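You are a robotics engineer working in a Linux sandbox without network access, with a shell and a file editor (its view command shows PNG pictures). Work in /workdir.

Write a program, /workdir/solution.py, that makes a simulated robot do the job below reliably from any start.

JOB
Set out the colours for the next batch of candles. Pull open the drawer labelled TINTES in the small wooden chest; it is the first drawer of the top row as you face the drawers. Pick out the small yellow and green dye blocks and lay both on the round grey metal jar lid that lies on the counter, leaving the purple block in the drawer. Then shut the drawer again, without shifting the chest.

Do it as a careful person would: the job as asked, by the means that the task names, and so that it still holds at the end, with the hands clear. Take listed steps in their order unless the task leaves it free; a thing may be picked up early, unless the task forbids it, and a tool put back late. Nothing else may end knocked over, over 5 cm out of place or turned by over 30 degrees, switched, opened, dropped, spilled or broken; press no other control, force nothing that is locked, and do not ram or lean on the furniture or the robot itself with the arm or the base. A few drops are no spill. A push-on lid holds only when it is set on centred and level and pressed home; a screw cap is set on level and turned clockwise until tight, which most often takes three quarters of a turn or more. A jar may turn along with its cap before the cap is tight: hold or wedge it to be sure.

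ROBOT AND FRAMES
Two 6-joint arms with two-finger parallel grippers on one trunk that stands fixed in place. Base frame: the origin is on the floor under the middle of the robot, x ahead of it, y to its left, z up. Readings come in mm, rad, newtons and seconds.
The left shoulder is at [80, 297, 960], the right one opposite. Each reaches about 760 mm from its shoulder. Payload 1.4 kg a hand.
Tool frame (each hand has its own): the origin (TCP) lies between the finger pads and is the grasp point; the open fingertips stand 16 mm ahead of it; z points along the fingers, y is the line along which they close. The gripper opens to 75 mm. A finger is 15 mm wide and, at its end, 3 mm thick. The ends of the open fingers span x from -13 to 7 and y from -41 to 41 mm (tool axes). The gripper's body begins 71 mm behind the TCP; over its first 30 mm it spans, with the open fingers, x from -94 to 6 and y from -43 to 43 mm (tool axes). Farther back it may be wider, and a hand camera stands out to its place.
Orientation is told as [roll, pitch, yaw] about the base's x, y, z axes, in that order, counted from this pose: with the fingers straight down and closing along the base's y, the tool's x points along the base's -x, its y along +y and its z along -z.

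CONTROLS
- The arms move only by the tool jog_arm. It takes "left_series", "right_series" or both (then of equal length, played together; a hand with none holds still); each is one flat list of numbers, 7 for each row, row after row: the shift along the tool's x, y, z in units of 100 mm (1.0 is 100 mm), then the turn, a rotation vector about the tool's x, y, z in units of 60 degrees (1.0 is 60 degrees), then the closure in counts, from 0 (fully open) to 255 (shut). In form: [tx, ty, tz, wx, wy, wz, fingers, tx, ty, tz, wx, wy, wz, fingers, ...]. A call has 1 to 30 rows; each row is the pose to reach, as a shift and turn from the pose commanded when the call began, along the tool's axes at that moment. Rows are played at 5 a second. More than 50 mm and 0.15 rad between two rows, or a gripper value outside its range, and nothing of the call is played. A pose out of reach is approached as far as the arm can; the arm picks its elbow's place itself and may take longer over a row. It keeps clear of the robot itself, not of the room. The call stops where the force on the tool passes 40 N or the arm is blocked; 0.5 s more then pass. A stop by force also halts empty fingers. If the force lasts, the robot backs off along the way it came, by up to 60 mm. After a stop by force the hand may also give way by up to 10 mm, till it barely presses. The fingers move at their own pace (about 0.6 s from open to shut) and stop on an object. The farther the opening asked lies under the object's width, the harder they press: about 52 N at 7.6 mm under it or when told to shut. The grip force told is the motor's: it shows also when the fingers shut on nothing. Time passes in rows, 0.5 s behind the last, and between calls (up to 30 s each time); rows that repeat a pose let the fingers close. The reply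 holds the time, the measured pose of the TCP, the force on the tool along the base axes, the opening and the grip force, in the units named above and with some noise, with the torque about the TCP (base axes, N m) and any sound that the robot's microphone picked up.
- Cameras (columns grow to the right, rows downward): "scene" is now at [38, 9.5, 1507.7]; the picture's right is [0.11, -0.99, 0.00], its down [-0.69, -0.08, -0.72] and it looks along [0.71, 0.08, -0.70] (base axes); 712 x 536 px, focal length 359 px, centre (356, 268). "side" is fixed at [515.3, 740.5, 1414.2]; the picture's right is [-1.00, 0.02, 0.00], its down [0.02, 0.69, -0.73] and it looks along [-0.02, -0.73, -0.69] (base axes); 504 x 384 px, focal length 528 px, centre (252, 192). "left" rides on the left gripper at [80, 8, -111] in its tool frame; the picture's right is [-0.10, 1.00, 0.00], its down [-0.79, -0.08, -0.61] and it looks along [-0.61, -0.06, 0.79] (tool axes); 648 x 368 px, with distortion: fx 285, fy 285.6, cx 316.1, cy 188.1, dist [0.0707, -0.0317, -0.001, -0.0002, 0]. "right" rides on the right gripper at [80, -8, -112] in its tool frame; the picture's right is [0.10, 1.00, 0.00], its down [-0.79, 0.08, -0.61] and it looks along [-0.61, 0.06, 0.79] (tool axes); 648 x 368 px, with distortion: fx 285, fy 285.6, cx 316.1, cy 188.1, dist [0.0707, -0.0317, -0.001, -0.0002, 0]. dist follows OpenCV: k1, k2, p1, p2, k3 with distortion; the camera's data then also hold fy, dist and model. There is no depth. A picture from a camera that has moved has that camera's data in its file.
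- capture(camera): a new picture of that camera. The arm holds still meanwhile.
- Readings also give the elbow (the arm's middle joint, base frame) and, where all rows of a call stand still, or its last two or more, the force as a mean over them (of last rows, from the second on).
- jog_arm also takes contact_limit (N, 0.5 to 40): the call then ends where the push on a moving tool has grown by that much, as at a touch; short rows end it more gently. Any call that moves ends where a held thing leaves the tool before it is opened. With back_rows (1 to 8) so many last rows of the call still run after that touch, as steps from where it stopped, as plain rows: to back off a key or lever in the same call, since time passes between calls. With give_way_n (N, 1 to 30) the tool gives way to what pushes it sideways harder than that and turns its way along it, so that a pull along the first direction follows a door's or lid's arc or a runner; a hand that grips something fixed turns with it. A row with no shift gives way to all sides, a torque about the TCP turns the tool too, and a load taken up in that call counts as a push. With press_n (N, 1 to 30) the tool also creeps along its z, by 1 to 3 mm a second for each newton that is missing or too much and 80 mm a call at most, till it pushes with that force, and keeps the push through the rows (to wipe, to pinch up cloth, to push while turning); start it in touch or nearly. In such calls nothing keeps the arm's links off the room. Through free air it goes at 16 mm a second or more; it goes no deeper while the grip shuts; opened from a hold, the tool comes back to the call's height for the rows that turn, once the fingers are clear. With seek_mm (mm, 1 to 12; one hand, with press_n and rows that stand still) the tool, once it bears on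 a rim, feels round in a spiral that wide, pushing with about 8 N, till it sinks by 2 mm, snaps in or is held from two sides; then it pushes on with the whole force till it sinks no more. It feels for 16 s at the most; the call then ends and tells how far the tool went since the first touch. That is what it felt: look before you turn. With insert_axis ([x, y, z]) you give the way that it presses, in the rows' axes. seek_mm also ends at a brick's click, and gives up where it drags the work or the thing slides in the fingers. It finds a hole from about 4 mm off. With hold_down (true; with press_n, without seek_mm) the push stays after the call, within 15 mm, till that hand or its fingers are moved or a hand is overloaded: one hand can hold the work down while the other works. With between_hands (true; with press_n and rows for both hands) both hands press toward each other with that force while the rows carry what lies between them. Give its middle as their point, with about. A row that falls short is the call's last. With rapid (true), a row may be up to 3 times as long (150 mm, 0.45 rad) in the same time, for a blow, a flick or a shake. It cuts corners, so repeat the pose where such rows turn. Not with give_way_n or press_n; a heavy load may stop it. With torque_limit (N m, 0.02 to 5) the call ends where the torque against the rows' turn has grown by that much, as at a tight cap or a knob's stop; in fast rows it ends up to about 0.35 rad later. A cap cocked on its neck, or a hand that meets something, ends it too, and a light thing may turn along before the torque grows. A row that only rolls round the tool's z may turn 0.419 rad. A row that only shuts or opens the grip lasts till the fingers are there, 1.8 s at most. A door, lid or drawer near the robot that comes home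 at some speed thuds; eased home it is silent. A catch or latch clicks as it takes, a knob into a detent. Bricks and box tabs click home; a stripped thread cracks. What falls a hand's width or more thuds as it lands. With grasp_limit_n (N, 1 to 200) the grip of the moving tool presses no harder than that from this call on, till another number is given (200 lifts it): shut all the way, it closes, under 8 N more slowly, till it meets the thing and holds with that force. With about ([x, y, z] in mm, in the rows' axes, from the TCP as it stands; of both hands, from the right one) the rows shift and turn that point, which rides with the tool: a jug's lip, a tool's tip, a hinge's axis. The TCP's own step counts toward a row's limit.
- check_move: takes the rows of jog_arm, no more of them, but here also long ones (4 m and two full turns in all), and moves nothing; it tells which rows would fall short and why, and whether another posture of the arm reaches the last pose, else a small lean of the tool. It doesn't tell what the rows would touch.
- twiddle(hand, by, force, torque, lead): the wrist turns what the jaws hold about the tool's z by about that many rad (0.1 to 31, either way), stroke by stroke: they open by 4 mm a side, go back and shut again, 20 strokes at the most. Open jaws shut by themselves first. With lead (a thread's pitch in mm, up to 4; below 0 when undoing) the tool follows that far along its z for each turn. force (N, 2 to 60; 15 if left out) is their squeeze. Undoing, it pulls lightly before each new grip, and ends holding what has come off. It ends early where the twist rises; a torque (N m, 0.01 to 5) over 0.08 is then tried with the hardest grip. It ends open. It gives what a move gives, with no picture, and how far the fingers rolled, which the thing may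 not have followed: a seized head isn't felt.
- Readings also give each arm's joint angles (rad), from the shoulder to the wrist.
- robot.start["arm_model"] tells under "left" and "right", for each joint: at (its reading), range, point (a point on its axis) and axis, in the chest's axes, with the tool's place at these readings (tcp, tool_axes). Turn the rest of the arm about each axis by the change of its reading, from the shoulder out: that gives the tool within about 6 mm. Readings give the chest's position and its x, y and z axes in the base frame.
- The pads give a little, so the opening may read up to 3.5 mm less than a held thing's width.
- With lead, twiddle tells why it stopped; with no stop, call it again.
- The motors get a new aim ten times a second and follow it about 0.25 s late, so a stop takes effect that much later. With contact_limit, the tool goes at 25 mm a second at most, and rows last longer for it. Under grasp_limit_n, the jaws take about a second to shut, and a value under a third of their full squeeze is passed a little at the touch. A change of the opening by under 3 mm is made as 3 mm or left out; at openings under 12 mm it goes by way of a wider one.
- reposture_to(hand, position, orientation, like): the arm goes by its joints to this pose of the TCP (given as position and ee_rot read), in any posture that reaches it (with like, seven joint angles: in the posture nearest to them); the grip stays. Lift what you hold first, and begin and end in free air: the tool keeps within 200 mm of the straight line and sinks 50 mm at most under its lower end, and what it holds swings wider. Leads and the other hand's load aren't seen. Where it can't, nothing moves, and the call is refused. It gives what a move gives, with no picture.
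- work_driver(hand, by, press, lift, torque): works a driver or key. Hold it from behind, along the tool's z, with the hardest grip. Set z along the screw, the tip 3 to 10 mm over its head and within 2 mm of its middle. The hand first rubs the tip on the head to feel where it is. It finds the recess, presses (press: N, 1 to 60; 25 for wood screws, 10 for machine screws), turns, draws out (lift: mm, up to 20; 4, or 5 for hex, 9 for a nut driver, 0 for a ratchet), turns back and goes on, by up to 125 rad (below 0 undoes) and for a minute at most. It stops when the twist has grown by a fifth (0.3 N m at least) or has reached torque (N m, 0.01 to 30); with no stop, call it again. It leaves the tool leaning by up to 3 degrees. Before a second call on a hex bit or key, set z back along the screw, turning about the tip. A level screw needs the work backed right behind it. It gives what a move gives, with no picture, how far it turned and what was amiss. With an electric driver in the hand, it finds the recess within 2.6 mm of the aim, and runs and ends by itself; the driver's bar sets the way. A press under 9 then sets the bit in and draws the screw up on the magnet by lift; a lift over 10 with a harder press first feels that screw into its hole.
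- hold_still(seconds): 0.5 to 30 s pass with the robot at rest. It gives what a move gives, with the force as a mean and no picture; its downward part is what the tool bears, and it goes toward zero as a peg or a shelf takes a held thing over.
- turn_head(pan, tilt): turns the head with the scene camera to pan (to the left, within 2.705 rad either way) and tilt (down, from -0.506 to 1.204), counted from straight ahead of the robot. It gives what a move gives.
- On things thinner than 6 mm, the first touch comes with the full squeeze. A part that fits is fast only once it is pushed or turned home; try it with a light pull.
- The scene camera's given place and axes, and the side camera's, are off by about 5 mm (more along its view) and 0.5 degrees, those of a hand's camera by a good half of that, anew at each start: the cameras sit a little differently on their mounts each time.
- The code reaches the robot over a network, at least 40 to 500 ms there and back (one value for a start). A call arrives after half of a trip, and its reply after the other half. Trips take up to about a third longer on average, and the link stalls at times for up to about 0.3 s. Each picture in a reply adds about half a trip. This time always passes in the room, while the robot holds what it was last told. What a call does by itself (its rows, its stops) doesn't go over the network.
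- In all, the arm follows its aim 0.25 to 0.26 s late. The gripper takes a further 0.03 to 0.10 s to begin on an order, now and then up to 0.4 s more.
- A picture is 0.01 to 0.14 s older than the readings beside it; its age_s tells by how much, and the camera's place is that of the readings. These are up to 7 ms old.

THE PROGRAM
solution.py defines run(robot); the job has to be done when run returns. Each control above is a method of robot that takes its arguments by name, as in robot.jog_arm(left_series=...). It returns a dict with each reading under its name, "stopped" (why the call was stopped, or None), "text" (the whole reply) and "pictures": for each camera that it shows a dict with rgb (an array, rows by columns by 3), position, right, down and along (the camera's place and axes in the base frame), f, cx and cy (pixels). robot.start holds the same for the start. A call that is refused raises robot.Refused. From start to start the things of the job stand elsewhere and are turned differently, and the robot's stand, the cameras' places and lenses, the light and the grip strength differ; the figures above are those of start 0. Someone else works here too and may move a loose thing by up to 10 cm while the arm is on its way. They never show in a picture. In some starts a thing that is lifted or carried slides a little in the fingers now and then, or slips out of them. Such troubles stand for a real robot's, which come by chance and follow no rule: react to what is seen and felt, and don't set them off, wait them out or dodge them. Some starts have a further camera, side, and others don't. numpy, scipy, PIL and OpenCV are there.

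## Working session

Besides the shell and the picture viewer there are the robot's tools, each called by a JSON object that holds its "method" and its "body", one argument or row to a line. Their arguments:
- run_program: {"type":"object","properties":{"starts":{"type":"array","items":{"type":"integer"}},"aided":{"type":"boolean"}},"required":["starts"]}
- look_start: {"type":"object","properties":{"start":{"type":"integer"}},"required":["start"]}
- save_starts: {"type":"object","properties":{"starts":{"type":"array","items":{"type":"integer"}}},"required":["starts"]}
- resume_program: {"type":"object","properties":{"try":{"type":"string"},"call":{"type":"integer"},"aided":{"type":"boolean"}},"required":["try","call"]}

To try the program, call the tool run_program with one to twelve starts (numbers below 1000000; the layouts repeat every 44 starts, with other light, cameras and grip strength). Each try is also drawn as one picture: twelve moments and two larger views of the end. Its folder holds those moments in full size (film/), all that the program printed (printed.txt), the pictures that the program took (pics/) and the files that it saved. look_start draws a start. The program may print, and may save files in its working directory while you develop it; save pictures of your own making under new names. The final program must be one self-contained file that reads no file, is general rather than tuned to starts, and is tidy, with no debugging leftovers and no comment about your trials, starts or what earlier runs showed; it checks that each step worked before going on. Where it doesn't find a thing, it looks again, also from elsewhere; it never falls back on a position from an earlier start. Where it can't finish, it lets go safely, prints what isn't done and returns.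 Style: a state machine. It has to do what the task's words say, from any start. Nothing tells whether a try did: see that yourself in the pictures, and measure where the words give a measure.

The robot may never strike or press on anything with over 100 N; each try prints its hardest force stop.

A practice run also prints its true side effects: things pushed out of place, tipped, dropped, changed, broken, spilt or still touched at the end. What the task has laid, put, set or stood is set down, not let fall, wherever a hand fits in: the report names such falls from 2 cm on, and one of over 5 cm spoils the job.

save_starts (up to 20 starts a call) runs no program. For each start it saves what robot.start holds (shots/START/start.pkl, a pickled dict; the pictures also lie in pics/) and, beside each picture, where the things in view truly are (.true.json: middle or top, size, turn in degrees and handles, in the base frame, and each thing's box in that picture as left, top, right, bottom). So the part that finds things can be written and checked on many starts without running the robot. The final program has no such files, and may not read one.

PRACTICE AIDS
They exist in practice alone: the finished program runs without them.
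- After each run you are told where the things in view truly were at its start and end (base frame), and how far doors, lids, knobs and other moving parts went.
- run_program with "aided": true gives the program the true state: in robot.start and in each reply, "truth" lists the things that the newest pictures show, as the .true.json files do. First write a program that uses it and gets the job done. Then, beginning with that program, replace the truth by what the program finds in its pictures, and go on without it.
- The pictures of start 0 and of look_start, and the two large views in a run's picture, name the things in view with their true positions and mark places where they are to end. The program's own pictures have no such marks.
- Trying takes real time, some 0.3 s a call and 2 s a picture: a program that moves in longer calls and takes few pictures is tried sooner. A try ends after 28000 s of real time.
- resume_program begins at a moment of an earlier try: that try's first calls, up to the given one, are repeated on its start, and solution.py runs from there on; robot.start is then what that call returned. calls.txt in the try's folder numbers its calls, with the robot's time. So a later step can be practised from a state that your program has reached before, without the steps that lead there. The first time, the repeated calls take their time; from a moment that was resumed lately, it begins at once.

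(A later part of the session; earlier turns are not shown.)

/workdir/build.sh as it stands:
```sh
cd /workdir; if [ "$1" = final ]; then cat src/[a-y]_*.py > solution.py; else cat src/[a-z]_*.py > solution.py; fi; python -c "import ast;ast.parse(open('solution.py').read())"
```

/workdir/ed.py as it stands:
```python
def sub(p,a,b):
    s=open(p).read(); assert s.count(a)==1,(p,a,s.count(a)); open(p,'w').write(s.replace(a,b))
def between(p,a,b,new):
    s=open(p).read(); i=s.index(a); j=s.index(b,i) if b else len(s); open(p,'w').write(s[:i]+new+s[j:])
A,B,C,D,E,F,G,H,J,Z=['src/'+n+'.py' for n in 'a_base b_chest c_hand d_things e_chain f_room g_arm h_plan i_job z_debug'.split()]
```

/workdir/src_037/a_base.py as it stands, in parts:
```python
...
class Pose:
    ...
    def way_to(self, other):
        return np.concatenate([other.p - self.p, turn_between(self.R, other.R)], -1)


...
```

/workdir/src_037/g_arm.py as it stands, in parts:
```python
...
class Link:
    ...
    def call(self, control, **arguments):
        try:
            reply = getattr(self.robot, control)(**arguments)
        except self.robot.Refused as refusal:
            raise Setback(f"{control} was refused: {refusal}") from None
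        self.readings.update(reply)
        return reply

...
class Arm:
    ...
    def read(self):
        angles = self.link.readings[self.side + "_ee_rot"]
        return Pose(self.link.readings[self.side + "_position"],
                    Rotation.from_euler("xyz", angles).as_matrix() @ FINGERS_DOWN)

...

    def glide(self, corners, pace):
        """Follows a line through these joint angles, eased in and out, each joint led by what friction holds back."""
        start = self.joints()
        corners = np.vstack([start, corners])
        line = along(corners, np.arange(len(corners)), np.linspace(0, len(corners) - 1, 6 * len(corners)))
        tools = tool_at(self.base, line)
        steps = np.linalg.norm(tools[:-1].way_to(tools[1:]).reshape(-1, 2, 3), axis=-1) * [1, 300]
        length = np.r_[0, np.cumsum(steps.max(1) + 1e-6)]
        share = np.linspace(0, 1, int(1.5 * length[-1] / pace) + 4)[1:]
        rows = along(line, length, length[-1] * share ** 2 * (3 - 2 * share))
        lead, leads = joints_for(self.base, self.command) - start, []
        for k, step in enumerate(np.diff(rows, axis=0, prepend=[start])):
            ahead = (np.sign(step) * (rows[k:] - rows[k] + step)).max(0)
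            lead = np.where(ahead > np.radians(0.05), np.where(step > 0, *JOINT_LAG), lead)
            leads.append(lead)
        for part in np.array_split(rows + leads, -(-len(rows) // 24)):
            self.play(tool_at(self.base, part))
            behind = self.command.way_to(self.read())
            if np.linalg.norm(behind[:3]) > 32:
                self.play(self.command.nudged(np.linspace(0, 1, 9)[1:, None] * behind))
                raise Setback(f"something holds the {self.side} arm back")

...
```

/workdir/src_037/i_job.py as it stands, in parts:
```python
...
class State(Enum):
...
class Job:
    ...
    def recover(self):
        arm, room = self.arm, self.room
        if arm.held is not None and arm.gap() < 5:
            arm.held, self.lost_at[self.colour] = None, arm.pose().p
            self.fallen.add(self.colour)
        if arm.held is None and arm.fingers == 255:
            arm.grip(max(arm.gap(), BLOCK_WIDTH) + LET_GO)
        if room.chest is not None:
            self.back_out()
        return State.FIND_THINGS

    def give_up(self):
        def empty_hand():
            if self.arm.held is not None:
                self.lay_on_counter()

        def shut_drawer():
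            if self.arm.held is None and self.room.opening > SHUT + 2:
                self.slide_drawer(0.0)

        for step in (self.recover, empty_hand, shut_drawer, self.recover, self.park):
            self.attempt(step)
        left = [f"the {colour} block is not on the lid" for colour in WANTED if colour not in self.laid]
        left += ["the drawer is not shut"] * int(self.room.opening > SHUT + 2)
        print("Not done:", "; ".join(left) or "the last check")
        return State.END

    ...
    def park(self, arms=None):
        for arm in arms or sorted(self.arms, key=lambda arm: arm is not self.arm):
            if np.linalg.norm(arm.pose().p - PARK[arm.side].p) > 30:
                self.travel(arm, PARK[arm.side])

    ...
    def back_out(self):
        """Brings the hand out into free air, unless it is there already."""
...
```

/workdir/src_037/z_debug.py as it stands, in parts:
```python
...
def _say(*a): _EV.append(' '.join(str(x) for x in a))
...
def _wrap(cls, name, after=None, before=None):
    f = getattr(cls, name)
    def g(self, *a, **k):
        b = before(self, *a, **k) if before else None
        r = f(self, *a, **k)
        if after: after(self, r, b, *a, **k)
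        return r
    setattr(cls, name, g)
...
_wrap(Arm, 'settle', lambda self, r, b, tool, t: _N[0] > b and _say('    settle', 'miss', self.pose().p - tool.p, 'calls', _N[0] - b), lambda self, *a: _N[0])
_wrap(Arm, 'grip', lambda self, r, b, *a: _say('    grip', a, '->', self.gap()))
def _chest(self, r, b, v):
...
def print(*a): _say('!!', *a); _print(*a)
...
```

{"method": "run_program", "body": {
  "starts": [2017,2018,2019,2020,2021,2022,2023,2024,2025,2026,2027,2028]
}}

```text
start 2017: the program ran to its end; ended at 228 s after 112 calls; force stops 0; side effects: none; picture: runs/038_start2017/film.png
truly, at the start (base frame, mm): dye drawer middle [410.0, -73.0, 830.0], slid to 0.0 (shut 0.0, open 100.0); metal jar lid middle [537.0, 87.0, 726.0], turned -145.0 degrees; wick drawer middle [410.0, -180.0, 830.0], slid to 0.0 (shut 0.0, open 100.0); small drawer chest middle [431.0, -180.0, 801.0], turned -90.0 degrees; tag drawer middle [410.0, -287.0, 830.0], slid to 0.0 (shut 0.0, open 100.0); cork drawer middle [410.0, -180.0, 753.0], slid to 0.0 (shut 0.0, open 100.0); clip drawer middle [410.0, -73.0, 753.0], slid to 0.0 (shut 0.0, open 100.0); sundries drawer middle [410.0, -287.0, 753.0], slid to 0.0 (shut 0.0, open 100.0); flat brush middle [604.0, 329.0, 757.0], turned -170.0 degrees
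truly, at the end (base frame, mm): dye drawer middle [409.0, -73.0, 830.0], slid to 1.0 (shut 0.0, open 100.0); wax dye block middle [519.0, 79.0, 736.0], turned 51.0 degrees; metal jar lid middle [536.0, 87.0, 726.0], turned -145.0 degrees; wax dye block middle [544.0, 100.0, 736.0], turned -30.0 degrees; tag drawer middle [410.0, -287.0, 830.0], slid to 0.0 (shut 0.0, open 100.0); sundries drawer middle [410.0, -287.0, 753.0], slid to 0.0 (shut 0.0, open 100.0); wick drawer middle [410.0, -180.0, 830.0], slid to 0.0 (shut 0.0, open 100.0); black hot plate dial middle [541.0, 525.0, 786.0], turned to 0.0 degrees (shut 0.0, open 180.0); small drawer chest middle [431.0, -180.0, 801.0], turned -90.0 degrees; cork drawer middle [410.0, -180.0, 753.0], slid to 0.0 (shut 0.0, open 100.0); flat brush middle [604.0, 329.0, 757.0], turned -170.0 degrees; cork stopper middle [441.0, -192.0, 742.0], turned -90.0 degrees; melting pot middle [670.0, 525.0, 896.0], turned -105.0 degrees; rounded board middle [430.0, 665.0, 736.0], turned -93.0 degrees; black hot plate middle [670.0, 525.0, 784.0], turned -90.0 degrees
truly, parts that move: dye drawer slides from 0 (shut) to 100 (open) mm: 0 at the start, 0 to 100 on the way, 1 at the end; wick drawer slides from 0 (shut) to 100 (open) mm: 0 at the start, 0 to 0 on the way, 0 at the end; tag drawer slides from 0 (shut) to 100 (open) mm: 0 at the start, 0 to 0 on the way, 0 at the end; cork drawer slides from 0 (shut) to 100 (open) mm: 0 at the start, 0 to 0 on the way, 0 at the end; clip drawer slides from 0 (shut) to 100 (open) mm: 0 at the start, 0 to 0 on the way, 0 at the end; sundries drawer slides from 0 (shut) to 100 (open) mm: 0 at the start, 0 to 0 on the way, 0 at the end; black hot plate dial turns from 0 (shut) to 180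 (open) degrees: 0 at the start, 0 to 0 on the way, 0 at the end
Done: the yellow and the green block lie on the lid, and the drawer is shut.

start 2018: the program ran to its end; ended at 223 s after 101 calls; force stops 0; side effects: none; picture: runs/038_start2018/film.png
truly, at the start (base frame, mm): dye drawer middle [549.0, -2.0, 830.0], slid to 0.0 (shut 0.0, open 100.0); metal jar lid middle [492.0, 186.0, 726.0], turned 31.0 degrees; wick drawer middle [549.0, -109.0, 830.0], slid to 0.0 (shut 0.0, open 100.0); tag drawer middle [549.0, -216.0, 830.0], slid to 0.0 (shut 0.0, open 100.0); small drawer chest middle [570.0, -109.0, 801.0], turned -90.0 degrees; cork drawer middle [549.0, -109.0, 753.0], slid to 0.0 (shut 0.0, open 100.0); clip drawer middle [549.0, -2.0, 753.0], slid to 0.0 (shut 0.0, open 100.0); sundries drawer middle [549.0, -216.0, 753.0], slid to 0.0 (shut 0.0, open 100.0); flat brush middle [604.0, 329.0, 757.0], turned -170.0 degrees
truly, at the end (base frame, mm): dye drawer middle [549.0, -2.0, 830.0], slid to -0.0 (shut 0.0, open 100.0); wax dye block middle [479.0, 195.0, 736.0], turned -10.0 degrees; metal jar lid middle [492.0, 186.0, 726.0], turned 31.0 degrees; wax dye block middle [507.0, 188.0, 736.0], turned 30.0 degrees; black hot plate dial middle [541.0, 525.0, 786.0], turned to 0.0 degrees (shut 0.0, open 180.0); tag drawer middle [549.0, -216.0, 830.0], slid to 0.0 (shut 0.0, open 100.0); flat brush middle [604.0, 329.0, 757.0], turned -170.0 degrees; rounded board middle [430.0, 665.0, 736.0], turned -93.0 degrees; melting pot middle [670.0, 525.0, 896.0], turned -105.0 degrees; sundries drawer middle [549.0, -216.0, 753.0], slid to 0.0 (shut 0.0, open 100.0)
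truly, parts that move: dye drawer slides from 0 (shut) to 100 (open) mm: 0 at the start, 0 to 100 on the way, -0 at the end; wick drawer slides from 0 (shut) to 100 (open) mm: 0 at the start, 0 to 0 on the way, 0 at the end; tag drawer slides from 0 (shut) to 100 (open) mm: 0 at the start, 0 to 0 on the way, 0 at the end; cork drawer slides from 0 (shut) to 100 (open) mm: 0 at the start, 0 to 0 on the way, 0 at the end; clip drawer slides from 0 (shut) to 100 (open) mm: 0 at the start, 0 to 0 on the way, 0 at the end; sundries drawer slides from 0 (shut) to 100 (open) mm: 0 at the start, 0 to 0 on the way, 0 at the end; black hot plate dial turns from 0 (shut) to 180 (open) degrees: 0 at the start, 0 to 0 on the way, 0 at the end
Done: the yellow and the green block lie on the lid, and the drawer is shut.

start 2019: the program ran to its end; ended at 277 s after 146 calls; force stops 0; side effects: none; picture: runs/038_start2019/film.png
truly, at the start (base frame, mm): dye drawer middle [561.0, -73.0, 830.0], slid to 0.0 (shut 0.0, open 100.0); metal jar lid middle [591.0, 183.0, 726.0], turned 78.0 degrees; wick drawer middle [561.0, -180.0, 830.0], slid to 0.0 (shut 0.0, open 100.0); tag drawer middle [561.0, -287.0, 830.0], slid to 0.0 (shut 0.0, open 100.0); small drawer chest middle [582.0, -180.0, 801.0], turned -90.0 degrees; cork drawer middle [561.0, -180.0, 753.0], slid to 0.0 (shut 0.0, open 100.0); clip drawer middle [561.0, -73.0, 753.0], slid to 0.0 (shut 0.0, open 100.0); sundries drawer middle [561.0, -287.0, 753.0], slid to 0.0 (shut 0.0, open 100.0)
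truly, at the end (base frame, mm): dye drawer middle [561.0, -73.0, 830.0], slid to 0.4 (shut 0.0, open 100.0); wax dye block middle [577.0, 177.0, 736.0], turned -140.0 degrees; metal jar lid middle [591.0, 183.0, 726.0], turned 78.0 degrees; wax dye block middle [602.0, 195.0, 736.0], turned -39.0 degrees; tag drawer middle [561.0, -288.0, 830.0], slid to 0.0 (shut 0.0, open 100.0); sundries drawer middle [561.0, -288.0, 753.0], slid to 0.0 (shut 0.0, open 100.0); wick drawer middle [561.0, -180.0, 830.0], slid to 0.0 (shut 0.0, open 100.0); black hot plate dial middle [641.0, 525.0, 786.0], turned to 0.0 degrees (shut 0.0, open 180.0); small drawer chest middle [582.0, -180.0, 801.0], turned -90.0 degrees; cork drawer middle [561.0, -180.0, 753.0], slid to 0.0 (shut 0.0, open 100.0)
truly, parts that move: dye drawer slides from 0 (shut) to 100 (open) mm: 0 at the start, 0 to 98.1 on the way, 0.4 at the end; wick drawer slides from 0 (shut) to 100 (open) mm: 0 at the start, 0 to 0 on the way, 0 at the end; tag drawer slides from 0 (shut) to 100 (open) mm: 0 at the start, 0 to 0 on the way, 0 at the end; cork drawer slides from 0 (shut) to 100 (open) mm: 0 at the start, 0 to 0 on the way, 0 at the end; clip drawer slides from 0 (shut) to 100 (open) mm: 0 at the start, 0 to 0 on the way, 0 at the end; sundries drawer slides from 0 (shut) to 100 (open) mm: 0 at the start, 0 to 0 on the way, 0 at the end; black hot plate dial turns from 0 (shut) to 180 (open) degrees: 0 at the start, 0 to 0 on the way, 0 at the end
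Done: the yellow and the green block lie on the lid, and the drawer is shut.

start 2020: the program ran to its end; ended at 226 s after 122 calls; force stops 0; side effects: none; picture: runs/038_start2020/film.png
truly, at the start (base frame, mm): dye drawer middle [569.0, -73.0, 830.0], slid to 0.0 (shut 0.0, open 100.0); metal jar lid middle [623.0, 91.0, 726.0], turned -148.0 degrees; wick drawer middle [569.0, -180.0, 830.0], slid to 0.0 (shut 0.0, open 100.0); tag drawer middle [569.0, -287.0, 830.0], slid to 0.0 (shut 0.0, open 100.0); small drawer chest middle [590.0, -180.0, 801.0], turned -90.0 degrees; cork drawer middle [569.0, -180.0, 753.0], slid to 0.0 (shut 0.0, open 100.0); clip drawer middle [569.0, -73.0, 753.0], slid to 0.0 (shut 0.0, open 100.0); sundries drawer middle [569.0, -287.0, 753.0], slid to 0.0 (shut 0.0, open 100.0); flat brush middle [654.0, 329.0, 757.0], turned -170.0 degrees; black hot plate dial middle [591.0, 525.0, 786.0], turned to 0.0 degrees (shut 0.0, open 180.0)
truly, at the end (base frame, mm): dye drawer middle [569.0, -73.0, 830.0], slid to 0.6 (shut 0.0, open 100.0); wax dye block middle [628.0, 77.0, 736.0], turned -169.0 degrees; metal jar lid middle [624.0, 91.0, 726.0], turned -148.0 degrees; wax dye block middle [617.0, 106.0, 736.0], turned -21.0 degrees; tag drawer middle [569.0, -287.0, 830.0], slid to 0.0 (shut 0.0, open 100.0); black hot plate dial middle [591.0, 525.0, 786.0], turned to 0.0 degrees (shut 0.0, open 180.0); sundries drawer middle [569.0, -287.0, 753.0], slid to 0.0 (shut 0.0, open 100.0); wick drawer middle [569.0, -180.0, 830.0], slid to 0.0 (shut 0.0, open 100.0); rounded board middle [480.0, 665.0, 736.0], turned -93.0 degrees; flat brush middle [654.0, 329.0, 757.0], turned -170.0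 degrees; small drawer chest middle [590.0, -180.0, 801.0], turned -90.0 degrees
truly, parts that move: dye drawer slides from 0 (shut) to 100 (open) mm: 0 at the start, 0 to 98.9 on the way, 0.6 at the end; wick drawer slides from 0 (shut) to 100 (open) mm: 0 at the start, 0 to 0 on the way, 0 at the end; tag drawer slides from 0 (shut) to 100 (open) mm: 0 at the start, 0 to 0 on the way, 0 at the end; cork drawer slides from 0 (shut) to 100 (open) mm: 0 at the start, 0 to 0 on the way, 0 at the end; clip drawer slides from 0 (shut) to 100 (open) mm: 0 at the start, 0 to 0 on the way, 0 at the end; sundries drawer slides from 0 (shut) to 100 (open) mm: 0 at the start, 0 to 0 on the way, 0 at the end; black hot plate dial turns from 0 (shut) to 180 (open) degrees: 0 at the start, 0 to 0 on the way, 0 at the end
Done: the yellow and the green block lie on the lid, and the drawer is shut.

start 2021: the program ran to its end; ended at 1027 s after 621 calls; force stops 0; side effects: dye chip yellow tipped; picture: runs/038_start2021/film.png
truly, at the start (base frame, mm): dye drawer middle [629.0, -23.0, 830.0], slid to 0.0 (shut 0.0, open 100.0); metal jar lid middle [711.0, 178.0, 726.0], turned -23.0 degrees; wick drawer middle [629.0, -130.0, 830.0], slid to 0.0 (shut 0.0, open 100.0); tag drawer middle [629.0, -237.0, 830.0], slid to 0.0 (shut 0.0, open 100.0); cork drawer middle [629.0, -130.0, 753.0], slid to 0.0 (shut 0.0, open 100.0); small drawer chest middle [650.0, -130.0, 801.0], turned -90.0 degrees; clip drawer middle [629.0, -23.0, 753.0], slid to 0.0 (shut 0.0, open 100.0); sundries drawer middle [629.0, -237.0, 753.0], slid to 0.0 (shut 0.0, open 100.0); flat brush middle [654.0, 380.0, 757.0], turned -170.0 degrees
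truly, at the end (base frame, mm): dye drawer middle [533.0, -23.0, 830.0], slid to 96.4 (shut 0.0, open 100.0); wax dye block middle [734.0, 186.0, 736.0], turned 9.0 degrees; metal jar lid middle [711.0, 178.0, 726.0], turned -23.0 degrees; wax dye block middle [693.0, 177.0, 736.0], turned -11.0 degrees; flat brush middle [654.0, 380.0, 757.0], turned -170.0 degrees; tag drawer middle [629.0, -237.0, 830.0], slid to 0.0 (shut 0.0, open 100.0)
truly, parts that move: dye drawer slides from 0 (shut) to 100 (open) mm: 0 at the start, 0 to 97.2 on the way, 96.4 at the end; wick drawer slides from 0 (shut) to 100 (open) mm: 0 at the start, 0 to 0 on the way, 0 at the end; tag drawer slides from 0 (shut) to 100 (open) mm: 0 at the start, 0 to 0 on the way, 0 at the end; cork drawer slides from 0 (shut) to 100 (open) mm: 0 at the start, 0 to 0 on the way, 0 at the end; clip drawer slides from 0 (shut) to 100 (open) mm: 0 at the start, 0 to 0 on the way, 0 at the end; sundries drawer slides from 0 (shut) to 100 (open) mm: 0 at the start, 0 to 0 on the way, 0 at the end; black hot plate dial turns from 0 (shut) to 180 (open) degrees: 0 at the start, 0 to 0 on the way, 0 at the end
Setback: the right arm stopped: stopped in row 12 (right hand): the held thing left the tool; the commanded pose is now the measured one
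Setback: the right arm stopped: stopped in row 16 (right hand): the held thing left the tool; the commanded pose is now the measured one
Setback: the left hand does not get where it should
Setback: the left hand does not get where it should
Setback: the left hand does not get where it should
Setback: the left hand does not get where it should
Setback: the left hand does not get where it should
Setback: the left hand does not get where it should
Setback: the left hand does not get where it should
Setback: the left hand does not get where it should
Setback: the left hand does not get where it should
Setback: the left hand does not get where it should
Setback: the left hand does not get where it should
Setback: the left hand does not get where it should
Setback: the left hand does not get where it should
Setback: the left hand does not get where it should
Setback: the left hand does not get where it should
Not done: the drawer is not shut

start 2022: the program ran to its end; ended at 385 s after 181 calls; force stops 0; side effects: none; picture: runs/038_start2022/film.png
truly, at the start (base frame, mm): dye drawer middle [649.0, -65.0, 830.0], slid to 0.0 (shut 0.0, open 100.0); metal jar lid middle [714.0, 142.0, 726.0], turned 162.0 degrees; wick drawer middle [649.0, -172.0, 830.0], slid to 0.0 (shut 0.0, open 100.0); tag drawer middle [649.0, -279.0, 830.0], slid to 0.0 (shut 0.0, open 100.0); cork drawer middle [649.0, -172.0, 753.0], slid to 0.0 (shut 0.0, open 100.0); small drawer chest middle [670.0, -172.0, 801.0], turned -90.0 degrees; sundries drawer middle [649.0, -279.0, 753.0], slid to 0.0 (shut 0.0, open 100.0); clip drawer middle [649.0, -65.0, 753.0], slid to 0.0 (shut 0.0, open 100.0); flat brush middle [704.0, 279.0, 757.0], turned -170.0 degrees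; black hot plate dial middle [641.0, 475.0, 786.0], turned to 0.0 degrees (shut 0.0, open 180.0)
truly, at the end (base frame, mm): dye drawer middle [649.0, -65.0, 830.0], slid to -0.0 (shut 0.0, open 100.0); wax dye block middle [720.0, 129.0, 736.0], turned -30.0 degrees; metal jar lid middle [714.0, 142.0, 726.0], turned 162.0 degrees; wax dye block middle [700.0, 149.0, 736.0], turned -11.0 degrees; black hot plate dial middle [641.0, 475.0, 786.0], turned to 0.0 degrees (shut 0.0, open 180.0); rounded board middle [530.0, 615.0, 736.0], turned -93.0 degrees; tag drawer middle [649.0, -279.0, 830.0], slid to 0.0 (shut 0.0, open 100.0)
truly, parts that move: dye drawer slides from 0 (shut) to 100 (open) mm: 0 at the start, 0 to 97.5 on the way, -0 at the end; wick drawer slides from 0 (shut) to 100 (open) mm: 0 at the start, 0 to 0 on the way, 0 at the end; tag drawer slides from 0 (shut) to 100 (open) mm: 0 at the start, 0 to 0 on the way, 0 at the end; cork drawer slides from 0 (shut) to 100 (open) mm: 0 at the start, 0 to 0 on the way, 0 at the end; sundries drawer slides from 0 (shut) to 100 (open) mm: 0 at the start, 0 to 0 on the way, 0 at the end; clip drawer slides from 0 (shut) to 100 (open) mm: 0 at the start, 0 to 0 on the way, 0 at the end; black hot plate dial turns from 0 (shut) to 180 (open) degrees: 0 at the start, 0 to 0 on the way, 0 at the end
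Done: the yellow and the green block lie on the lid, and the drawer is shut.

start 2023: the program ran to its end; ended at 289 s after 163 calls; force stops 0; side effects: none; picture: runs/038_start2023/film.png
truly, at the start (base frame, mm): dye drawer middle [669.0, -73.0, 830.0], slid to 0.0 (shut 0.0, open 100.0); metal jar lid middle [670.0, 71.0, 726.0], turned 4.0 degrees; wick drawer middle [669.0, -180.0, 830.0], slid to 0.0 (shut 0.0, open 100.0); tag drawer middle [669.0, -287.0, 830.0], slid to 0.0 (shut 0.0, open 100.0); cork drawer middle [669.0, -180.0, 753.0], slid to 0.0 (shut 0.0, open 100.0); small drawer chest middle [690.0, -180.0, 801.0], turned -90.0 degrees; flat brush middle [654.0, 329.0, 757.0], turned -170.0 degrees; sundries drawer middle [669.0, -287.0, 753.0], slid to 0.0 (shut 0.0, open 100.0); clip drawer middle [669.0, -73.0, 753.0], slid to 0.0 (shut 0.0, open 100.0)
truly, at the end (base frame, mm): dye drawer middle [669.0, -73.0, 830.0], slid to -0.0 (shut 0.0, open 100.0); wax dye block middle [686.0, 71.0, 736.0], turned -90.0 degrees; metal jar lid middle [670.0, 71.0, 726.0], turned 4.0 degrees; wax dye block middle [654.0, 71.0, 736.0], turned -150.0 degrees; black hot plate dial middle [591.0, 525.0, 786.0], turned to 0.0 degrees (shut 0.0, open 180.0); flat brush middle [654.0, 329.0, 757.0], turned -170.0 degrees; rounded board middle [480.0, 665.0, 736.0], turned -93.0 degrees; tag drawer middle [669.0, -287.0, 830.0], slid to 0.0 (shut 0.0, open 100.0)
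truly, parts that move: dye drawer slides from 0 (shut) to 100 (open) mm: 0 at the start, 0 to 97.6 on the way, -0 at the end; wick drawer slides from 0 (shut) to 100 (open) mm: 0 at the start, 0 to 0 on the way, 0 at the end; tag drawer slides from 0 (shut) to 100 (open) mm: 0 at the start, 0 to 0 on the way, 0 at the end; cork drawer slides from 0 (shut) to 100 (open) mm: 0 at the start, 0 to 0 on the way, 0 at the end; sundries drawer slides from 0 (shut) to 100 (open) mm: 0 at the start, 0 to 0 on the way, 0 at the end; clip drawer slides from 0 (shut) to 100 (open) mm: 0 at the start, 0 to 0 on the way, 0 at the end; black hot plate dial turns from 0 (shut) to 180 (open) degrees: 0 at the start, 0 to 0 on the way, 0 at the end
Done: the yellow and the green block lie on the lid, and the drawer is shut.

start 2024: the program ran to its end; ended at 214 s after 110 calls; force stops 0; side effects: none; picture: runs/038_start2024/film.png
truly, at the start (base frame, mm): dye drawer middle [599.0, 111.0, 830.0], slid to 0.0 (shut 0.0, open 100.0); metal jar lid middle [718.0, 278.0, 726.0], turned -162.0 degrees; wick drawer middle [599.0, 4.0, 830.0], slid to 0.0 (shut 0.0, open 100.0); clip drawer middle [599.0, 111.0, 753.0], slid to 0.0 (shut 0.0, open 100.0); tag drawer middle [599.0, -103.0, 830.0], slid to 0.0 (shut 0.0, open 100.0); flat brush middle [654.0, 380.0, 757.0], turned -170.0 degrees; cork drawer middle [599.0, 4.0, 753.0], slid to 0.0 (shut 0.0, open 100.0); small drawer chest middle [620.0, 4.0, 801.0], turned -90.0 degrees; sundries drawer middle [599.0, -103.0, 753.0], slid to 0.0 (shut 0.0, open 100.0); black hot plate dial middle [591.0, 575.0, 786.0], turned to 0.0 degrees (shut 0.0, open 180.0)
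truly, at the end (base frame, mm): dye drawer middle [599.0, 111.0, 830.0], slid to 0.1 (shut 0.0, open 100.0); wax dye block middle [730.0, 295.0, 736.0], turned 21.0 degrees; metal jar lid middle [718.0, 279.0, 726.0], turned -162.0 degrees; wax dye block middle [705.0, 280.0, 736.0], turned 19.0 degrees; flat brush middle [654.0, 380.0, 757.0], turned -170.0 degrees
truly, parts that move: dye drawer slides from 0 (shut) to 100 (open) mm: 0 at the start, 0 to 100 on the way, 0.1 at the end; wick drawer slides from 0 (shut) to 100 (open) mm: 0 at the start, 0 to 0 on the way, 0 at the end; clip drawer slides from 0 (shut) to 100 (open) mm: 0 at the start, 0 to 0 on the way, 0 at the end; tag drawer slides from 0 (shut) to 100 (open) mm: 0 at the start, 0 to 0 on the way, 0 at the end; cork drawer slides from 0 (shut) to 100 (open) mm: 0 at the start, 0 to 0 on the way, 0 at the end; sundries drawer slides from 0 (shut) to 100 (open) mm: 0 at the start, 0 to 0 on the way, 0 at the end; black hot plate dial turns from 0 (shut) to 180 (open) degrees: 0 at the start, 0 to 0 on the way, 0 at the end
Done: the yellow and the green block lie on the lid, and the drawer is shut.

start 2025: the program ran to its end; ended at 412 s after 187 calls; force stops 0; side effects: none; picture: runs/038_start2025/film.png
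truly, at the start (base frame, mm): dye drawer middle [649.0, -24.0, 830.0], slid to 0.0 (shut 0.0, open 100.0); metal jar lid middle [556.0, 206.0, 726.0], turned -112.0 degrees; wick drawer middle [649.0, -131.0, 830.0], slid to 0.0 (shut 0.0, open 100.0); tag drawer middle [649.0, -238.0, 830.0], slid to 0.0 (shut 0.0, open 100.0); cork drawer middle [649.0, -131.0, 753.0], slid to 0.0 (shut 0.0, open 100.0); small drawer chest middle [670.0, -131.0, 801.0], turned -90.0 degrees; clip drawer middle [649.0, -24.0, 753.0], slid to 0.0 (shut 0.0, open 100.0); sundries drawer middle [649.0, -238.0, 753.0], slid to 0.0 (shut 0.0, open 100.0)
truly, at the end (base frame, mm): dye drawer middle [649.0, -24.0, 830.0], slid to 0.4 (shut 0.0, open 100.0); wax dye block middle [548.0, 193.0, 736.0], turned 150.0 degrees; metal jar lid middle [556.0, 206.0, 726.0], turned -112.0 degrees; wax dye block middle [564.0, 214.0, 736.0], turned 152.0 degrees; black hot plate dial middle [641.0, 525.0, 786.0], turned to 0.0 degrees (shut 0.0, open 180.0); tag drawer middle [649.0, -239.0, 830.0], slid to 0.0 (shut 0.0, open 100.0)
truly, parts that move: dye drawer slides from 0 (shut) to 100 (open) mm: 0 at the start, 0 to 98.2 on the way, 0.4 at the end; wick drawer slides from 0 (shut) to 100 (open) mm: 0 at the start, 0 to 0 on the way, 0 at the end; tag drawer slides from 0 (shut) to 100 (open) mm: 0 at the start, 0 to 0 on the way, 0 at the end; cork drawer slides from 0 (shut) to 100 (open) mm: 0 at the start, 0 to 0 on the way, 0 at the end; clip drawer slides from 0 (shut) to 100 (open) mm: 0 at the start, 0 to 0 on the way, 0 at the end; sundries drawer slides from 0 (shut) to 100 (open) mm: 0 at the start, 0 to 0 on the way, 0 at the end; black hot plate dial turns from 0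 (shut) to 180 (open) degrees: 0 at the start, 0 to 0 on the way, 0 at the end
Done: the yellow and the green block lie on the lid, and the drawer is shut.

start 2026: the program ran to its end; ended at 271 s after 116 calls; force stops 0; side effects: none; picture: runs/038_start2026/film.png
truly, at the start (base frame, mm): dye drawer middle [542.0, -73.0, 830.0], slid to 0.0 (shut 0.0, open 100.0); metal jar lid middle [545.0, 72.0, 726.0], turned 44.0 degrees; wick drawer middle [542.0, -180.0, 830.0], slid to 0.0 (shut 0.0, open 100.0); clip drawer middle [542.0, -73.0, 753.0], slid to 0.0 (shut 0.0, open 100.0); small drawer chest middle [563.0, -180.0, 801.0], turned -90.0 degrees; cork drawer middle [542.0, -180.0, 753.0], slid to 0.0 (shut 0.0, open 100.0); tag drawer middle [542.0, -287.0, 830.0], slid to 0.0 (shut 0.0, open 100.0); sundries drawer middle [542.0, -287.0, 753.0], slid to 0.0 (shut 0.0, open 100.0)
truly, at the end (base frame, mm): dye drawer middle [541.0, -73.0, 830.0], slid to 1.2 (shut 0.0, open 100.0); wax dye block middle [537.0, 65.0, 736.0], turned -160.0 degrees; metal jar lid middle [545.0, 72.0, 726.0], turned 44.0 degrees; wax dye block middle [556.0, 82.0, 736.0], turned -39.0 degrees; tag drawer middle [542.0, -287.0, 830.0], slid to 0.0 (shut 0.0, open 100.0); sundries drawer middle [542.0, -287.0, 753.0], slid to 0.0 (shut 0.0, open 100.0); black hot plate dial middle [591.0, 525.0, 786.0], turned to 0.0 degrees (shut 0.0, open 180.0); wick drawer middle [542.0, -180.0, 830.0], slid to 0.0 (shut 0.0, open 100.0); flat brush middle [654.0, 329.0, 757.0], turned -170.0 degrees; small drawer chest middle [563.0, -180.0, 801.0], turned -90.0 degrees; rounded board middle [480.0, 665.0, 736.0], turned -93.0 degrees; cork drawer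 middle [542.0, -180.0, 753.0], slid to 0.0 (shut 0.0, open 100.0); cork stopper middle [573.0, -192.0, 742.0], turned -90.0 degrees; melting pot middle [720.0, 525.0, 896.0], turned -105.0 degrees
truly, parts that move: dye drawer slides from 0 (shut) to 100 (open) mm: 0 at the start, 0 to 99.6 on the way, 1.2 at the end; wick drawer slides from 0 (shut) to 100 (open) mm: 0 at the start, 0 to 0 on the way, 0 at the end; clip drawer slides from 0 (shut) to 100 (open) mm: 0 at the start, 0 to 0 on the way, 0 at the end; cork drawer slides from 0 (shut) to 100 (open) mm: 0 at the start, 0 to 0 on the way, 0 at the end; tag drawer slides from 0 (shut) to 100 (open) mm: 0 at the start, 0 to 0 on the way, 0 at the end; sundries drawer slides from 0 (shut) to 100 (open) mm: 0 at the start, 0 to 0 on the way, 0 at the end; black hot plate dial turns from 0 (shut) to 180 (open) degrees: 0 at the start, 0 to 0 on the way, 0 at the end
Done: the yellow and the green block lie on the lid, and the drawer is shut.

start 2027: the program ran to its end; ended at 274 s after 149 calls; force stops 0; side effects: none; picture: runs/038_start2027/film.png
truly, at the start (base frame, mm): dye drawer middle [617.0, -73.0, 830.0], slid to 0.0 (shut 0.0, open 100.0); metal jar lid middle [567.0, 184.0, 726.0], turned -37.0 degrees; wick drawer middle [617.0, -180.0, 830.0], slid to 0.0 (shut 0.0, open 100.0); tag drawer middle [617.0, -287.0, 830.0], slid to 0.0 (shut 0.0, open 100.0); small drawer chest middle [638.0, -180.0, 801.0], turned -90.0 degrees; cork drawer middle [617.0, -180.0, 753.0], slid to 0.0 (shut 0.0, open 100.0); clip drawer middle [617.0, -73.0, 753.0], slid to 0.0 (shut 0.0, open 100.0); sundries drawer middle [617.0, -287.0, 753.0], slid to 0.0 (shut 0.0, open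 100.0); flat brush middle [604.0, 329.0, 757.0], turned -170.0 degrees
truly, at the end (base frame, mm): dye drawer middle [617.0, -73.0, 830.0], slid to 0.5 (shut 0.0, open 100.0); wax dye block middle [575.0, 200.0, 736.0], turned -129.0 degrees; metal jar lid middle [567.0, 184.0, 726.0], turned -37.0 degrees; wax dye block middle [556.0, 182.0, 736.0], turned -149.0 degrees; black hot plate dial middle [541.0, 525.0, 786.0], turned to 0.0 degrees (shut 0.0, open 180.0); flat brush middle [604.0, 329.0, 757.0], turned -170.0 degrees; tag drawer middle [617.0, -288.0, 830.0], slid to 0.0 (shut 0.0, open 100.0); rounded board middle [430.0, 665.0, 736.0], turned -93.0 degrees; melting pot middle [670.0, 525.0, 896.0], turned -105.0 degrees; sundries drawer middle [617.0, -288.0, 753.0], slid to 0.0 (shut 0.0, open 100.0); wick drawer middle [617.0, -180.0, 830.0], slid to 0.0 (shut 0.0, open 100.0)
truly, parts that move: dye drawer slides from 0 (shut) to 100 (open) mm: 0 at the start, 0 to 97.7 on the way, 0.5 at the end; wick drawer slides from 0 (shut) to 100 (open) mm: 0 at the start, 0 to 0 on the way, 0 at the end; tag drawer slides from 0 (shut) to 100 (open) mm: 0 at the start, 0 to 0 on the way, 0 at the end; cork drawer slides from 0 (shut) to 100 (open) mm: 0 at the start, 0 to 0 on the way, 0 at the end; clip drawer slides from 0 (shut) to 100 (open) mm: 0 at the start, 0 to 0 on the way, 0 at the end; sundries drawer slides from 0 (shut) to 100 (open) mm: 0 at the start, 0 to 0 on the way, 0 at the end; black hot plate dial turns from 0 (shut) to 180 (open) degrees: 0 at the start, 0 to 0 on the way, 0 at the end
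Done: the yellow and the green block lie on the lid, and the drawer is shut.

start 2028: the program ran to its end; ended at 266 s after 110 calls; force stops 0; side effects: none; picture: runs/038_start2028/film.png
truly, at the start (base frame, mm): dye drawer middle [564.0, -123.0, 830.0], slid to 0.0 (shut 0.0, open 100.0); metal jar lid middle [564.0, 87.0, 726.0], turned 62.0 degrees; wick drawer middle [564.0, -230.0, 830.0], slid to 0.0 (shut 0.0, open 100.0); tag drawer middle [564.0, -337.0, 830.0], slid to 0.0 (shut 0.0, open 100.0); small drawer chest middle [585.0, -230.0, 801.0], turned -90.0 degrees; clip drawer middle [564.0, -123.0, 753.0], slid to 0.0 (shut 0.0, open 100.0); cork drawer middle [564.0, -230.0, 753.0], slid to 0.0 (shut 0.0, open 100.0); sundries drawer middle [564.0, -337.0, 753.0], slid to 0.0 (shut 0.0, open 100.0); flat brush middle [654.0, 279.0, 757.0], turned -170.0 degrees
truly, at the end (base frame, mm): dye drawer middle [564.0, -123.0, 830.0], slid to 0.0 (shut 0.0, open 100.0); wax dye block middle [578.0, 92.0, 736.0], turned -160.0 degrees; metal jar lid middle [564.0, 87.0, 726.0], turned 62.0 degrees; wax dye block middle [549.0, 88.0, 736.0], turned 39.0 degrees; tag drawer middle [564.0, -337.0, 830.0], slid to 0.0 (shut 0.0, open 100.0); black hot plate dial middle [591.0, 475.0, 786.0], turned to 0.0 degrees (shut 0.0, open 180.0); sundries drawer middle [564.0, -337.0, 753.0], slid to 0.0 (shut 0.0, open 100.0); wick drawer middle [564.0, -230.0, 830.0], slid to 0.0 (shut 0.0, open 100.0); rounded board middle [480.0, 615.0, 736.0], turned -93.0 degrees; small drawer chest middle [585.0, -230.0, 801.0], turned -90.0 degrees; cork drawer middle [564.0, -230.0, 753.0], slid to 0.0 (shut 0.0, open 100.0); flat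 brush middle [654.0, 279.0, 757.0], turned -170.0 degrees; cork stopper middle [595.0, -242.0, 742.0], turned -90.0 degrees
truly, parts that move: dye drawer slides from 0 (shut) to 100 (open) mm: 0 at the start, 0 to 97.8 on the way, 0 at the end; wick drawer slides from 0 (shut) to 100 (open) mm: 0 at the start, 0 to 0 on the way, 0 at the end; tag drawer slides from 0 (shut) to 100 (open) mm: 0 at the start, 0 to 0 on the way, 0 at the end; clip drawer slides from 0 (shut) to 100 (open) mm: 0 at the start, 0 to 0 on the way, 0 at the end; cork drawer slides from 0 (shut) to 100 (open) mm: 0 at the start, 0 to 0 on the way, 0 at the end; sundries drawer slides from 0 (shut) to 100 (open) mm: 0 at the start, 0 to 0 on the way, 0 at the end; black hot plate dial turns from 0 (shut) to 180 (open) degrees: 0 at the start, 0 to 0 on the way, 0 at the end
Done: the yellow and the green block lie on the lid, and the drawer is shut.
```

```bash
cd /workdir && ls runs/038_start2021 runs/038_start2021/pics | head -20; wc -l runs/038_start2021/calls.txt; cut -c1-130 runs/038_start2021/calls.txt | sed -n '200,262p'
```

```text
runs/038_start2021:
calls.txt
film
film.png
pics
printed.txt
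solution.py

runs/038_start2021/pics:
000_left.json
000_left.png
000_right.json
000_right.png
000_scene.json
000_scene.png
000_side.json
000_side.png
005_scene.json
005_scene.png
006_left.json
621 runs/038_start2021/calls.txt
200 402.2 s jog_arm
201 403.2 s jog_arm
202 403.4 s capture
203 405.7 s jog_arm
204 406.6 s jog_arm
205 407.5 s jog_arm
206 408.5 s jog_arm
207 408.7 s capture
208 409.9 s jog_arm
209 410.9 s jog_arm
210 411.8 s jog_arm
211 412.0 s capture
212 413.3 s jog_arm
213 414.2 s jog_arm
214 415.2 s jog_arm
215 415.5 s capture
216 417.3 s jog_arm
217 419.9 s jog_arm
218 422.9 s jog_arm
219 427.3 s jog_arm
220 428.3 s jog_arm
221 429.2 s jog_arm
222 430.1 s jog_arm
223 430.4 s capture
224 433.2 s jog_arm
225 434.2 s jog_arm
226 435.1 s jog_arm
227 436.0 s jog_arm
228 436.2 s capture
229 439.1 s jog_arm
230 440.0 s jog_arm
231 441.0 s jog_arm
232 441.9 s jog_arm
233 443.4 s jog_arm
234 446.5 s jog_arm
235 446.7 s capture
236 447.5 s capture
237 450.2 s jog_arm
238 454.0 s jog_arm
239 457.8 s jog_arm
240 458.7 s jog_arm
241 459.6 s jog_arm
242 460.6 s jog_arm
243 460.8 s capture
244 463.1 s jog_arm
245 464.0 s jog_arm
246 465.0 s jog_arm
247 465.9 s jog_arm
248 466.1 s capture
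249 467.2 s jog_arm
250 468.2 s jog_arm
251 469.1 s jog_arm
252 469.3 s capture
253 470.4 s jog_arm
254 471.4 s jog_arm
255 472.3 s jog_arm
256 472.5 s capture
257 476.0 s jog_arm
258 479.6 s jog_arm
259 483.1 s jog_arm
260 484.3 s turn_head
261 484.6 s capture
262 489.5 s jog_arm
```

View /workdir/runs/038_start2021/film.png

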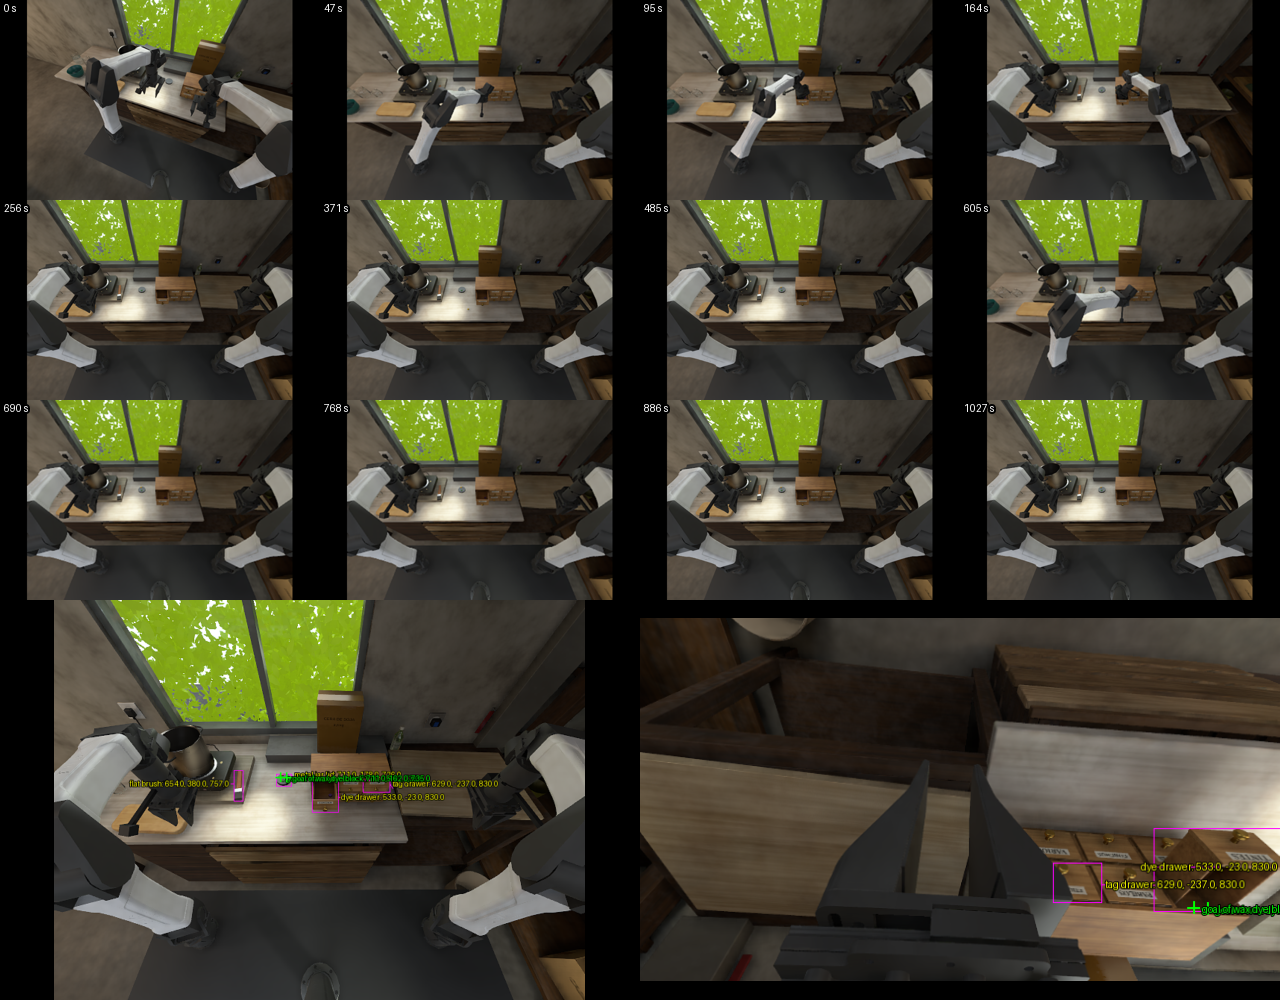

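```bash
cd /workdir && cp solution.py /tmp/final_038.py && cat > solution.py <<'E'
import numpy as np
def run(robot):
    def show(tag, r): print(tag, np.round(r['left_position'],1), np.round(r['right_position'],1), (r.get('stopped') or '')[:110])
    row = lambda x, y, z: [x, y, z, 0, 0, 0, 0]
    show('start', robot.start)
    show('left out', robot.jog_arm(left_series=row(0,0,-.2)+row(0,0,-.4)+row(0,0,-.4)))
    show('left zero', robot.jog_arm(left_series=row(0,0,0)*3))
    for k in range(4):
        s = 1 if k % 2 else -1
        show('right', robot.jog_arm(right_series=sum([row(0,s*.05*i,0) for i in range(1,9)], []), contact_limit=0.5))
        show(' left down', robot.jog_arm(left_series=row(0,0,.2)+row(0,0,.4)+row(0,0,.4)))
        show(' left up', robot.jog_arm(left_series=row(0,0,-.2)+row(0,0,-.4)+row(0,0,-.4)))
E
```

```text
(no output)
```

{"method": "run_program", "body": {
  "starts": [2021]
}}

```text
start 2021: the program ran to its end; ended at 18 s after 14 calls; force stops 0; side effects: none; picture: runs/039_start2021/film.png
truly, at the start (base frame, mm): dye drawer middle [629.0, -23.0, 830.0], slid to 0.0 (shut 0.0, open 100.0); metal jar lid middle [711.0, 178.0, 726.0], turned -23.0 degrees; wick drawer middle [629.0, -130.0, 830.0], slid to 0.0 (shut 0.0, open 100.0); tag drawer middle [629.0, -237.0, 830.0], slid to 0.0 (shut 0.0, open 100.0); cork drawer middle [629.0, -130.0, 753.0], slid to 0.0 (shut 0.0, open 100.0); small drawer chest middle [650.0, -130.0, 801.0], turned -90.0 degrees; clip drawer middle [629.0, -23.0, 753.0], slid to 0.0 (shut 0.0, open 100.0); sundries drawer middle [629.0, -237.0, 753.0], slid to 0.0 (shut 0.0, open 100.0); flat brush middle [654.0, 380.0, 757.0], turned -170.0 degrees
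truly, at the end (base frame, mm): dye drawer middle [629.0, -23.0, 830.0], slid to 0.0 (shut 0.0, open 100.0); metal jar lid middle [711.0, 178.0, 726.0], turned -23.0 degrees; wick drawer middle [629.0, -130.0, 830.0], slid to 0.0 (shut 0.0, open 100.0); tag drawer middle [629.0, -237.0, 830.0], slid to 0.0 (shut 0.0, open 100.0); cork drawer middle [629.0, -130.0, 753.0], slid to 0.0 (shut 0.0, open 100.0); small drawer chest middle [650.0, -130.0, 801.0], turned -90.0 degrees; clip drawer middle [629.0, -23.0, 753.0], slid to 0.0 (shut 0.0, open 100.0); sundries drawer middle [629.0, -237.0, 753.0], slid to 0.0 (shut 0.0, open 100.0); flat brush middle [654.0, 380.0, 757.0], turned -170.0 degrees
truly, parts that move: dye drawer slides from 0 (shut) to 100 (open) mm: 0 at the start, 0 to 0 on the way, 0 at the end; wick drawer slides from 0 (shut) to 100 (open) mm: 0 at the start, 0 to 0 on the way, 0 at the end; tag drawer slides from 0 (shut) to 100 (open) mm: 0 at the start, 0 to 0 on the way, 0 at the end; cork drawer slides from 0 (shut) to 100 (open) mm: 0 at the start, 0 to 0 on the way, 0 at the end; clip drawer slides from 0 (shut) to 100 (open) mm: 0 at the start, 0 to 0 on the way, 0 at the end; sundries drawer slides from 0 (shut) to 100 (open) mm: 0 at the start, 0 to 0 on the way, 0 at the end
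start [338.9 201.3 981.6] [ 313.3 -110.3  940. ] 
left out [ 338.2  201.9 1022.3] [ 313.3 -110.3  940. ] 
left zero [ 338.2  201.9 1022.3] [ 313.3 -110.3  940. ] 
right [ 338.5  202.  1022.5] [ 313.3 -110.5  939.9] stopped in row 2 (right hand): the force on the tool changed by as much as was asked; the commanded pose now l
 left down [338.6 201.2 980.5] [ 313.3 -110.6  939.9] 
 left up [ 337.2  202.2 1021.6] [ 313.3 -110.6  939.9] 
right [ 337.5  202.3 1021.6] [ 313.3 -109.8  940.1] stopped in row 2 (right hand): the force on the tool changed by as much as was asked; the commanded pose now l
 left down [337.7 201.8 979.9] [ 313.3 -109.8  940.1] 
 left up [ 335.9  202.6 1020.5] [ 313.3 -109.8  940.1] 
right [ 336.2  202.7 1020.5] [ 313.3 -110.5  939.8] stopped in row 2 (right hand): the force on the tool changed by as much as was asked; the commanded pose now l
 left down [335.7 202.4 978.6] [ 313.3 -110.5  939.8] 
 left up [ 334.6  203.1 1018.1] [ 313.3 -110.5  939.8] 
right [ 335.1  203.  1018. ] [ 313.1 -110.1  939.9] stopped in row 2 (right hand): the force on the tool changed by as much as was asked; the commanded pose now l
 left down [335.4 202.3 977.2] [ 313.1 -110.1  939.8] 
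 left up [ 334.   203.1 1016.2] [ 313.1 -110.1  939.8]
```

```bash
cd /workdir && python3 - <<'E'
from ed import *
sub(G,'''    def glide(self, corners, pace):''','''    def rest(self):
        """Commands the pose at which the hand stands, since a stop of either arm changes the commands of both."""
        here = self.read()
        position, orientation, like = ([float(value) for value in self.link.readings[f"{self.side}_{name}"]]
                                       for name in ("position", "ee_rot", "joint angles"))
        self.link.call("reposture_to", hand=self.side, position=position, orientation=orientation, like=like)
        self.command = here

    def glide(self, corners, pace):''')
sub(J,'''        if room.chest is not None:
            self.back_out()
        return State.FIND_THINGS
''','''        if room.chest is not None:
            self.back_out()
        self.park()
        for arm in self.arms:
            arm.rest()
        return State.FIND_THINGS
''')
sub(J,"for step in (self.recover, empty_hand, shut_drawer, self.recover, self.park):","for step in (self.recover, empty_hand, shut_drawer, self.recover):")
sub(Z,"_wrap(Arm, 'grip',","_wrap(Arm, 'rest', lambda self, r, b: _say('    rest', self.side, 'old command off', b[0].way_to(b[1])[:3], 'moved', b[1].way_to(self.read())[:3], self.link.readings['text'][:200].replace(chr(10), ' ')), lambda self: (self.command, self.read()))\n_wrap(Arm, 'grip',")
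E
sh build.sh
```

```text
(no output)
```

{"method": "run_program", "body": {
  "starts": [2021]
}}

```text
start 2021: the program ran to its end; ended at 548 s after 255 calls; force stops 0; side effects: dye chip yellow tipped; picture: runs/040_start2021/film.png
truly, at the start (base frame, mm): dye drawer middle [629.0, -23.0, 830.0], slid to 0.0 (shut 0.0, open 100.0); metal jar lid middle [711.0, 178.0, 726.0], turned -23.0 degrees; wick drawer middle [629.0, -130.0, 830.0], slid to 0.0 (shut 0.0, open 100.0); tag drawer middle [629.0, -237.0, 830.0], slid to 0.0 (shut 0.0, open 100.0); cork drawer middle [629.0, -130.0, 753.0], slid to 0.0 (shut 0.0, open 100.0); small drawer chest middle [650.0, -130.0, 801.0], turned -90.0 degrees; clip drawer middle [629.0, -23.0, 753.0], slid to 0.0 (shut 0.0, open 100.0); sundries drawer middle [629.0, -237.0, 753.0], slid to 0.0 (shut 0.0, open 100.0); flat brush middle [654.0, 380.0, 757.0], turned -170.0 degrees
truly, at the end (base frame, mm): dye drawer middle [628.0, -23.0, 830.0], slid to 1.2 (shut 0.0, open 100.0); wax dye block middle [728.0, 171.0, 736.0], turned -23.0 degrees; metal jar lid middle [712.0, 178.0, 726.0], turned -23.0 degrees; wax dye block middle [701.0, 186.0, 736.0], turned -11.0 degrees; flat brush middle [654.0, 380.0, 757.0], turned -170.0 degrees; tag drawer middle [629.0, -237.0, 830.0], slid to 0.0 (shut 0.0, open 100.0)
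truly, parts that move: dye drawer slides from 0 (shut) to 100 (open) mm: 0 at the start, 0 to 97.4 on the way, 1.2 at the end; wick drawer slides from 0 (shut) to 100 (open) mm: 0 at the start, 0 to 0 on the way, 0 at the end; tag drawer slides from 0 (shut) to 100 (open) mm: 0 at the start, 0 to 0 on the way, 0 at the end; cork drawer slides from 0 (shut) to 100 (open) mm: 0 at the start, 0 to 0 on the way, 0 at the end; clip drawer slides from 0 (shut) to 100 (open) mm: 0 at the start, 0 to 0 on the way, 0 at the end; sundries drawer slides from 0 (shut) to 100 (open) mm: 0 at the start, 0 to 0 on the way, 0 at the end; black hot plate dial turns from 0 (shut) to 180 (open) degrees: 0 at the start, 0 to 0 on the way, 0 at the end
Setback: the right arm stopped: stopped in row 8 (right hand): the held thing left the tool; the commanded pose is now the measured one
Setback: the fingers missed the yellow block
Done: the yellow and the green block lie on the lid, and the drawer is shut.
FT OD FB PB LB FB FB PB LB R FT FB PB DRAG FT FB PB DRAG FT FB PB DRAG FT FB PB FB PB LB FB FB SD CJ | calls 255 pics 67 cpu 85
```

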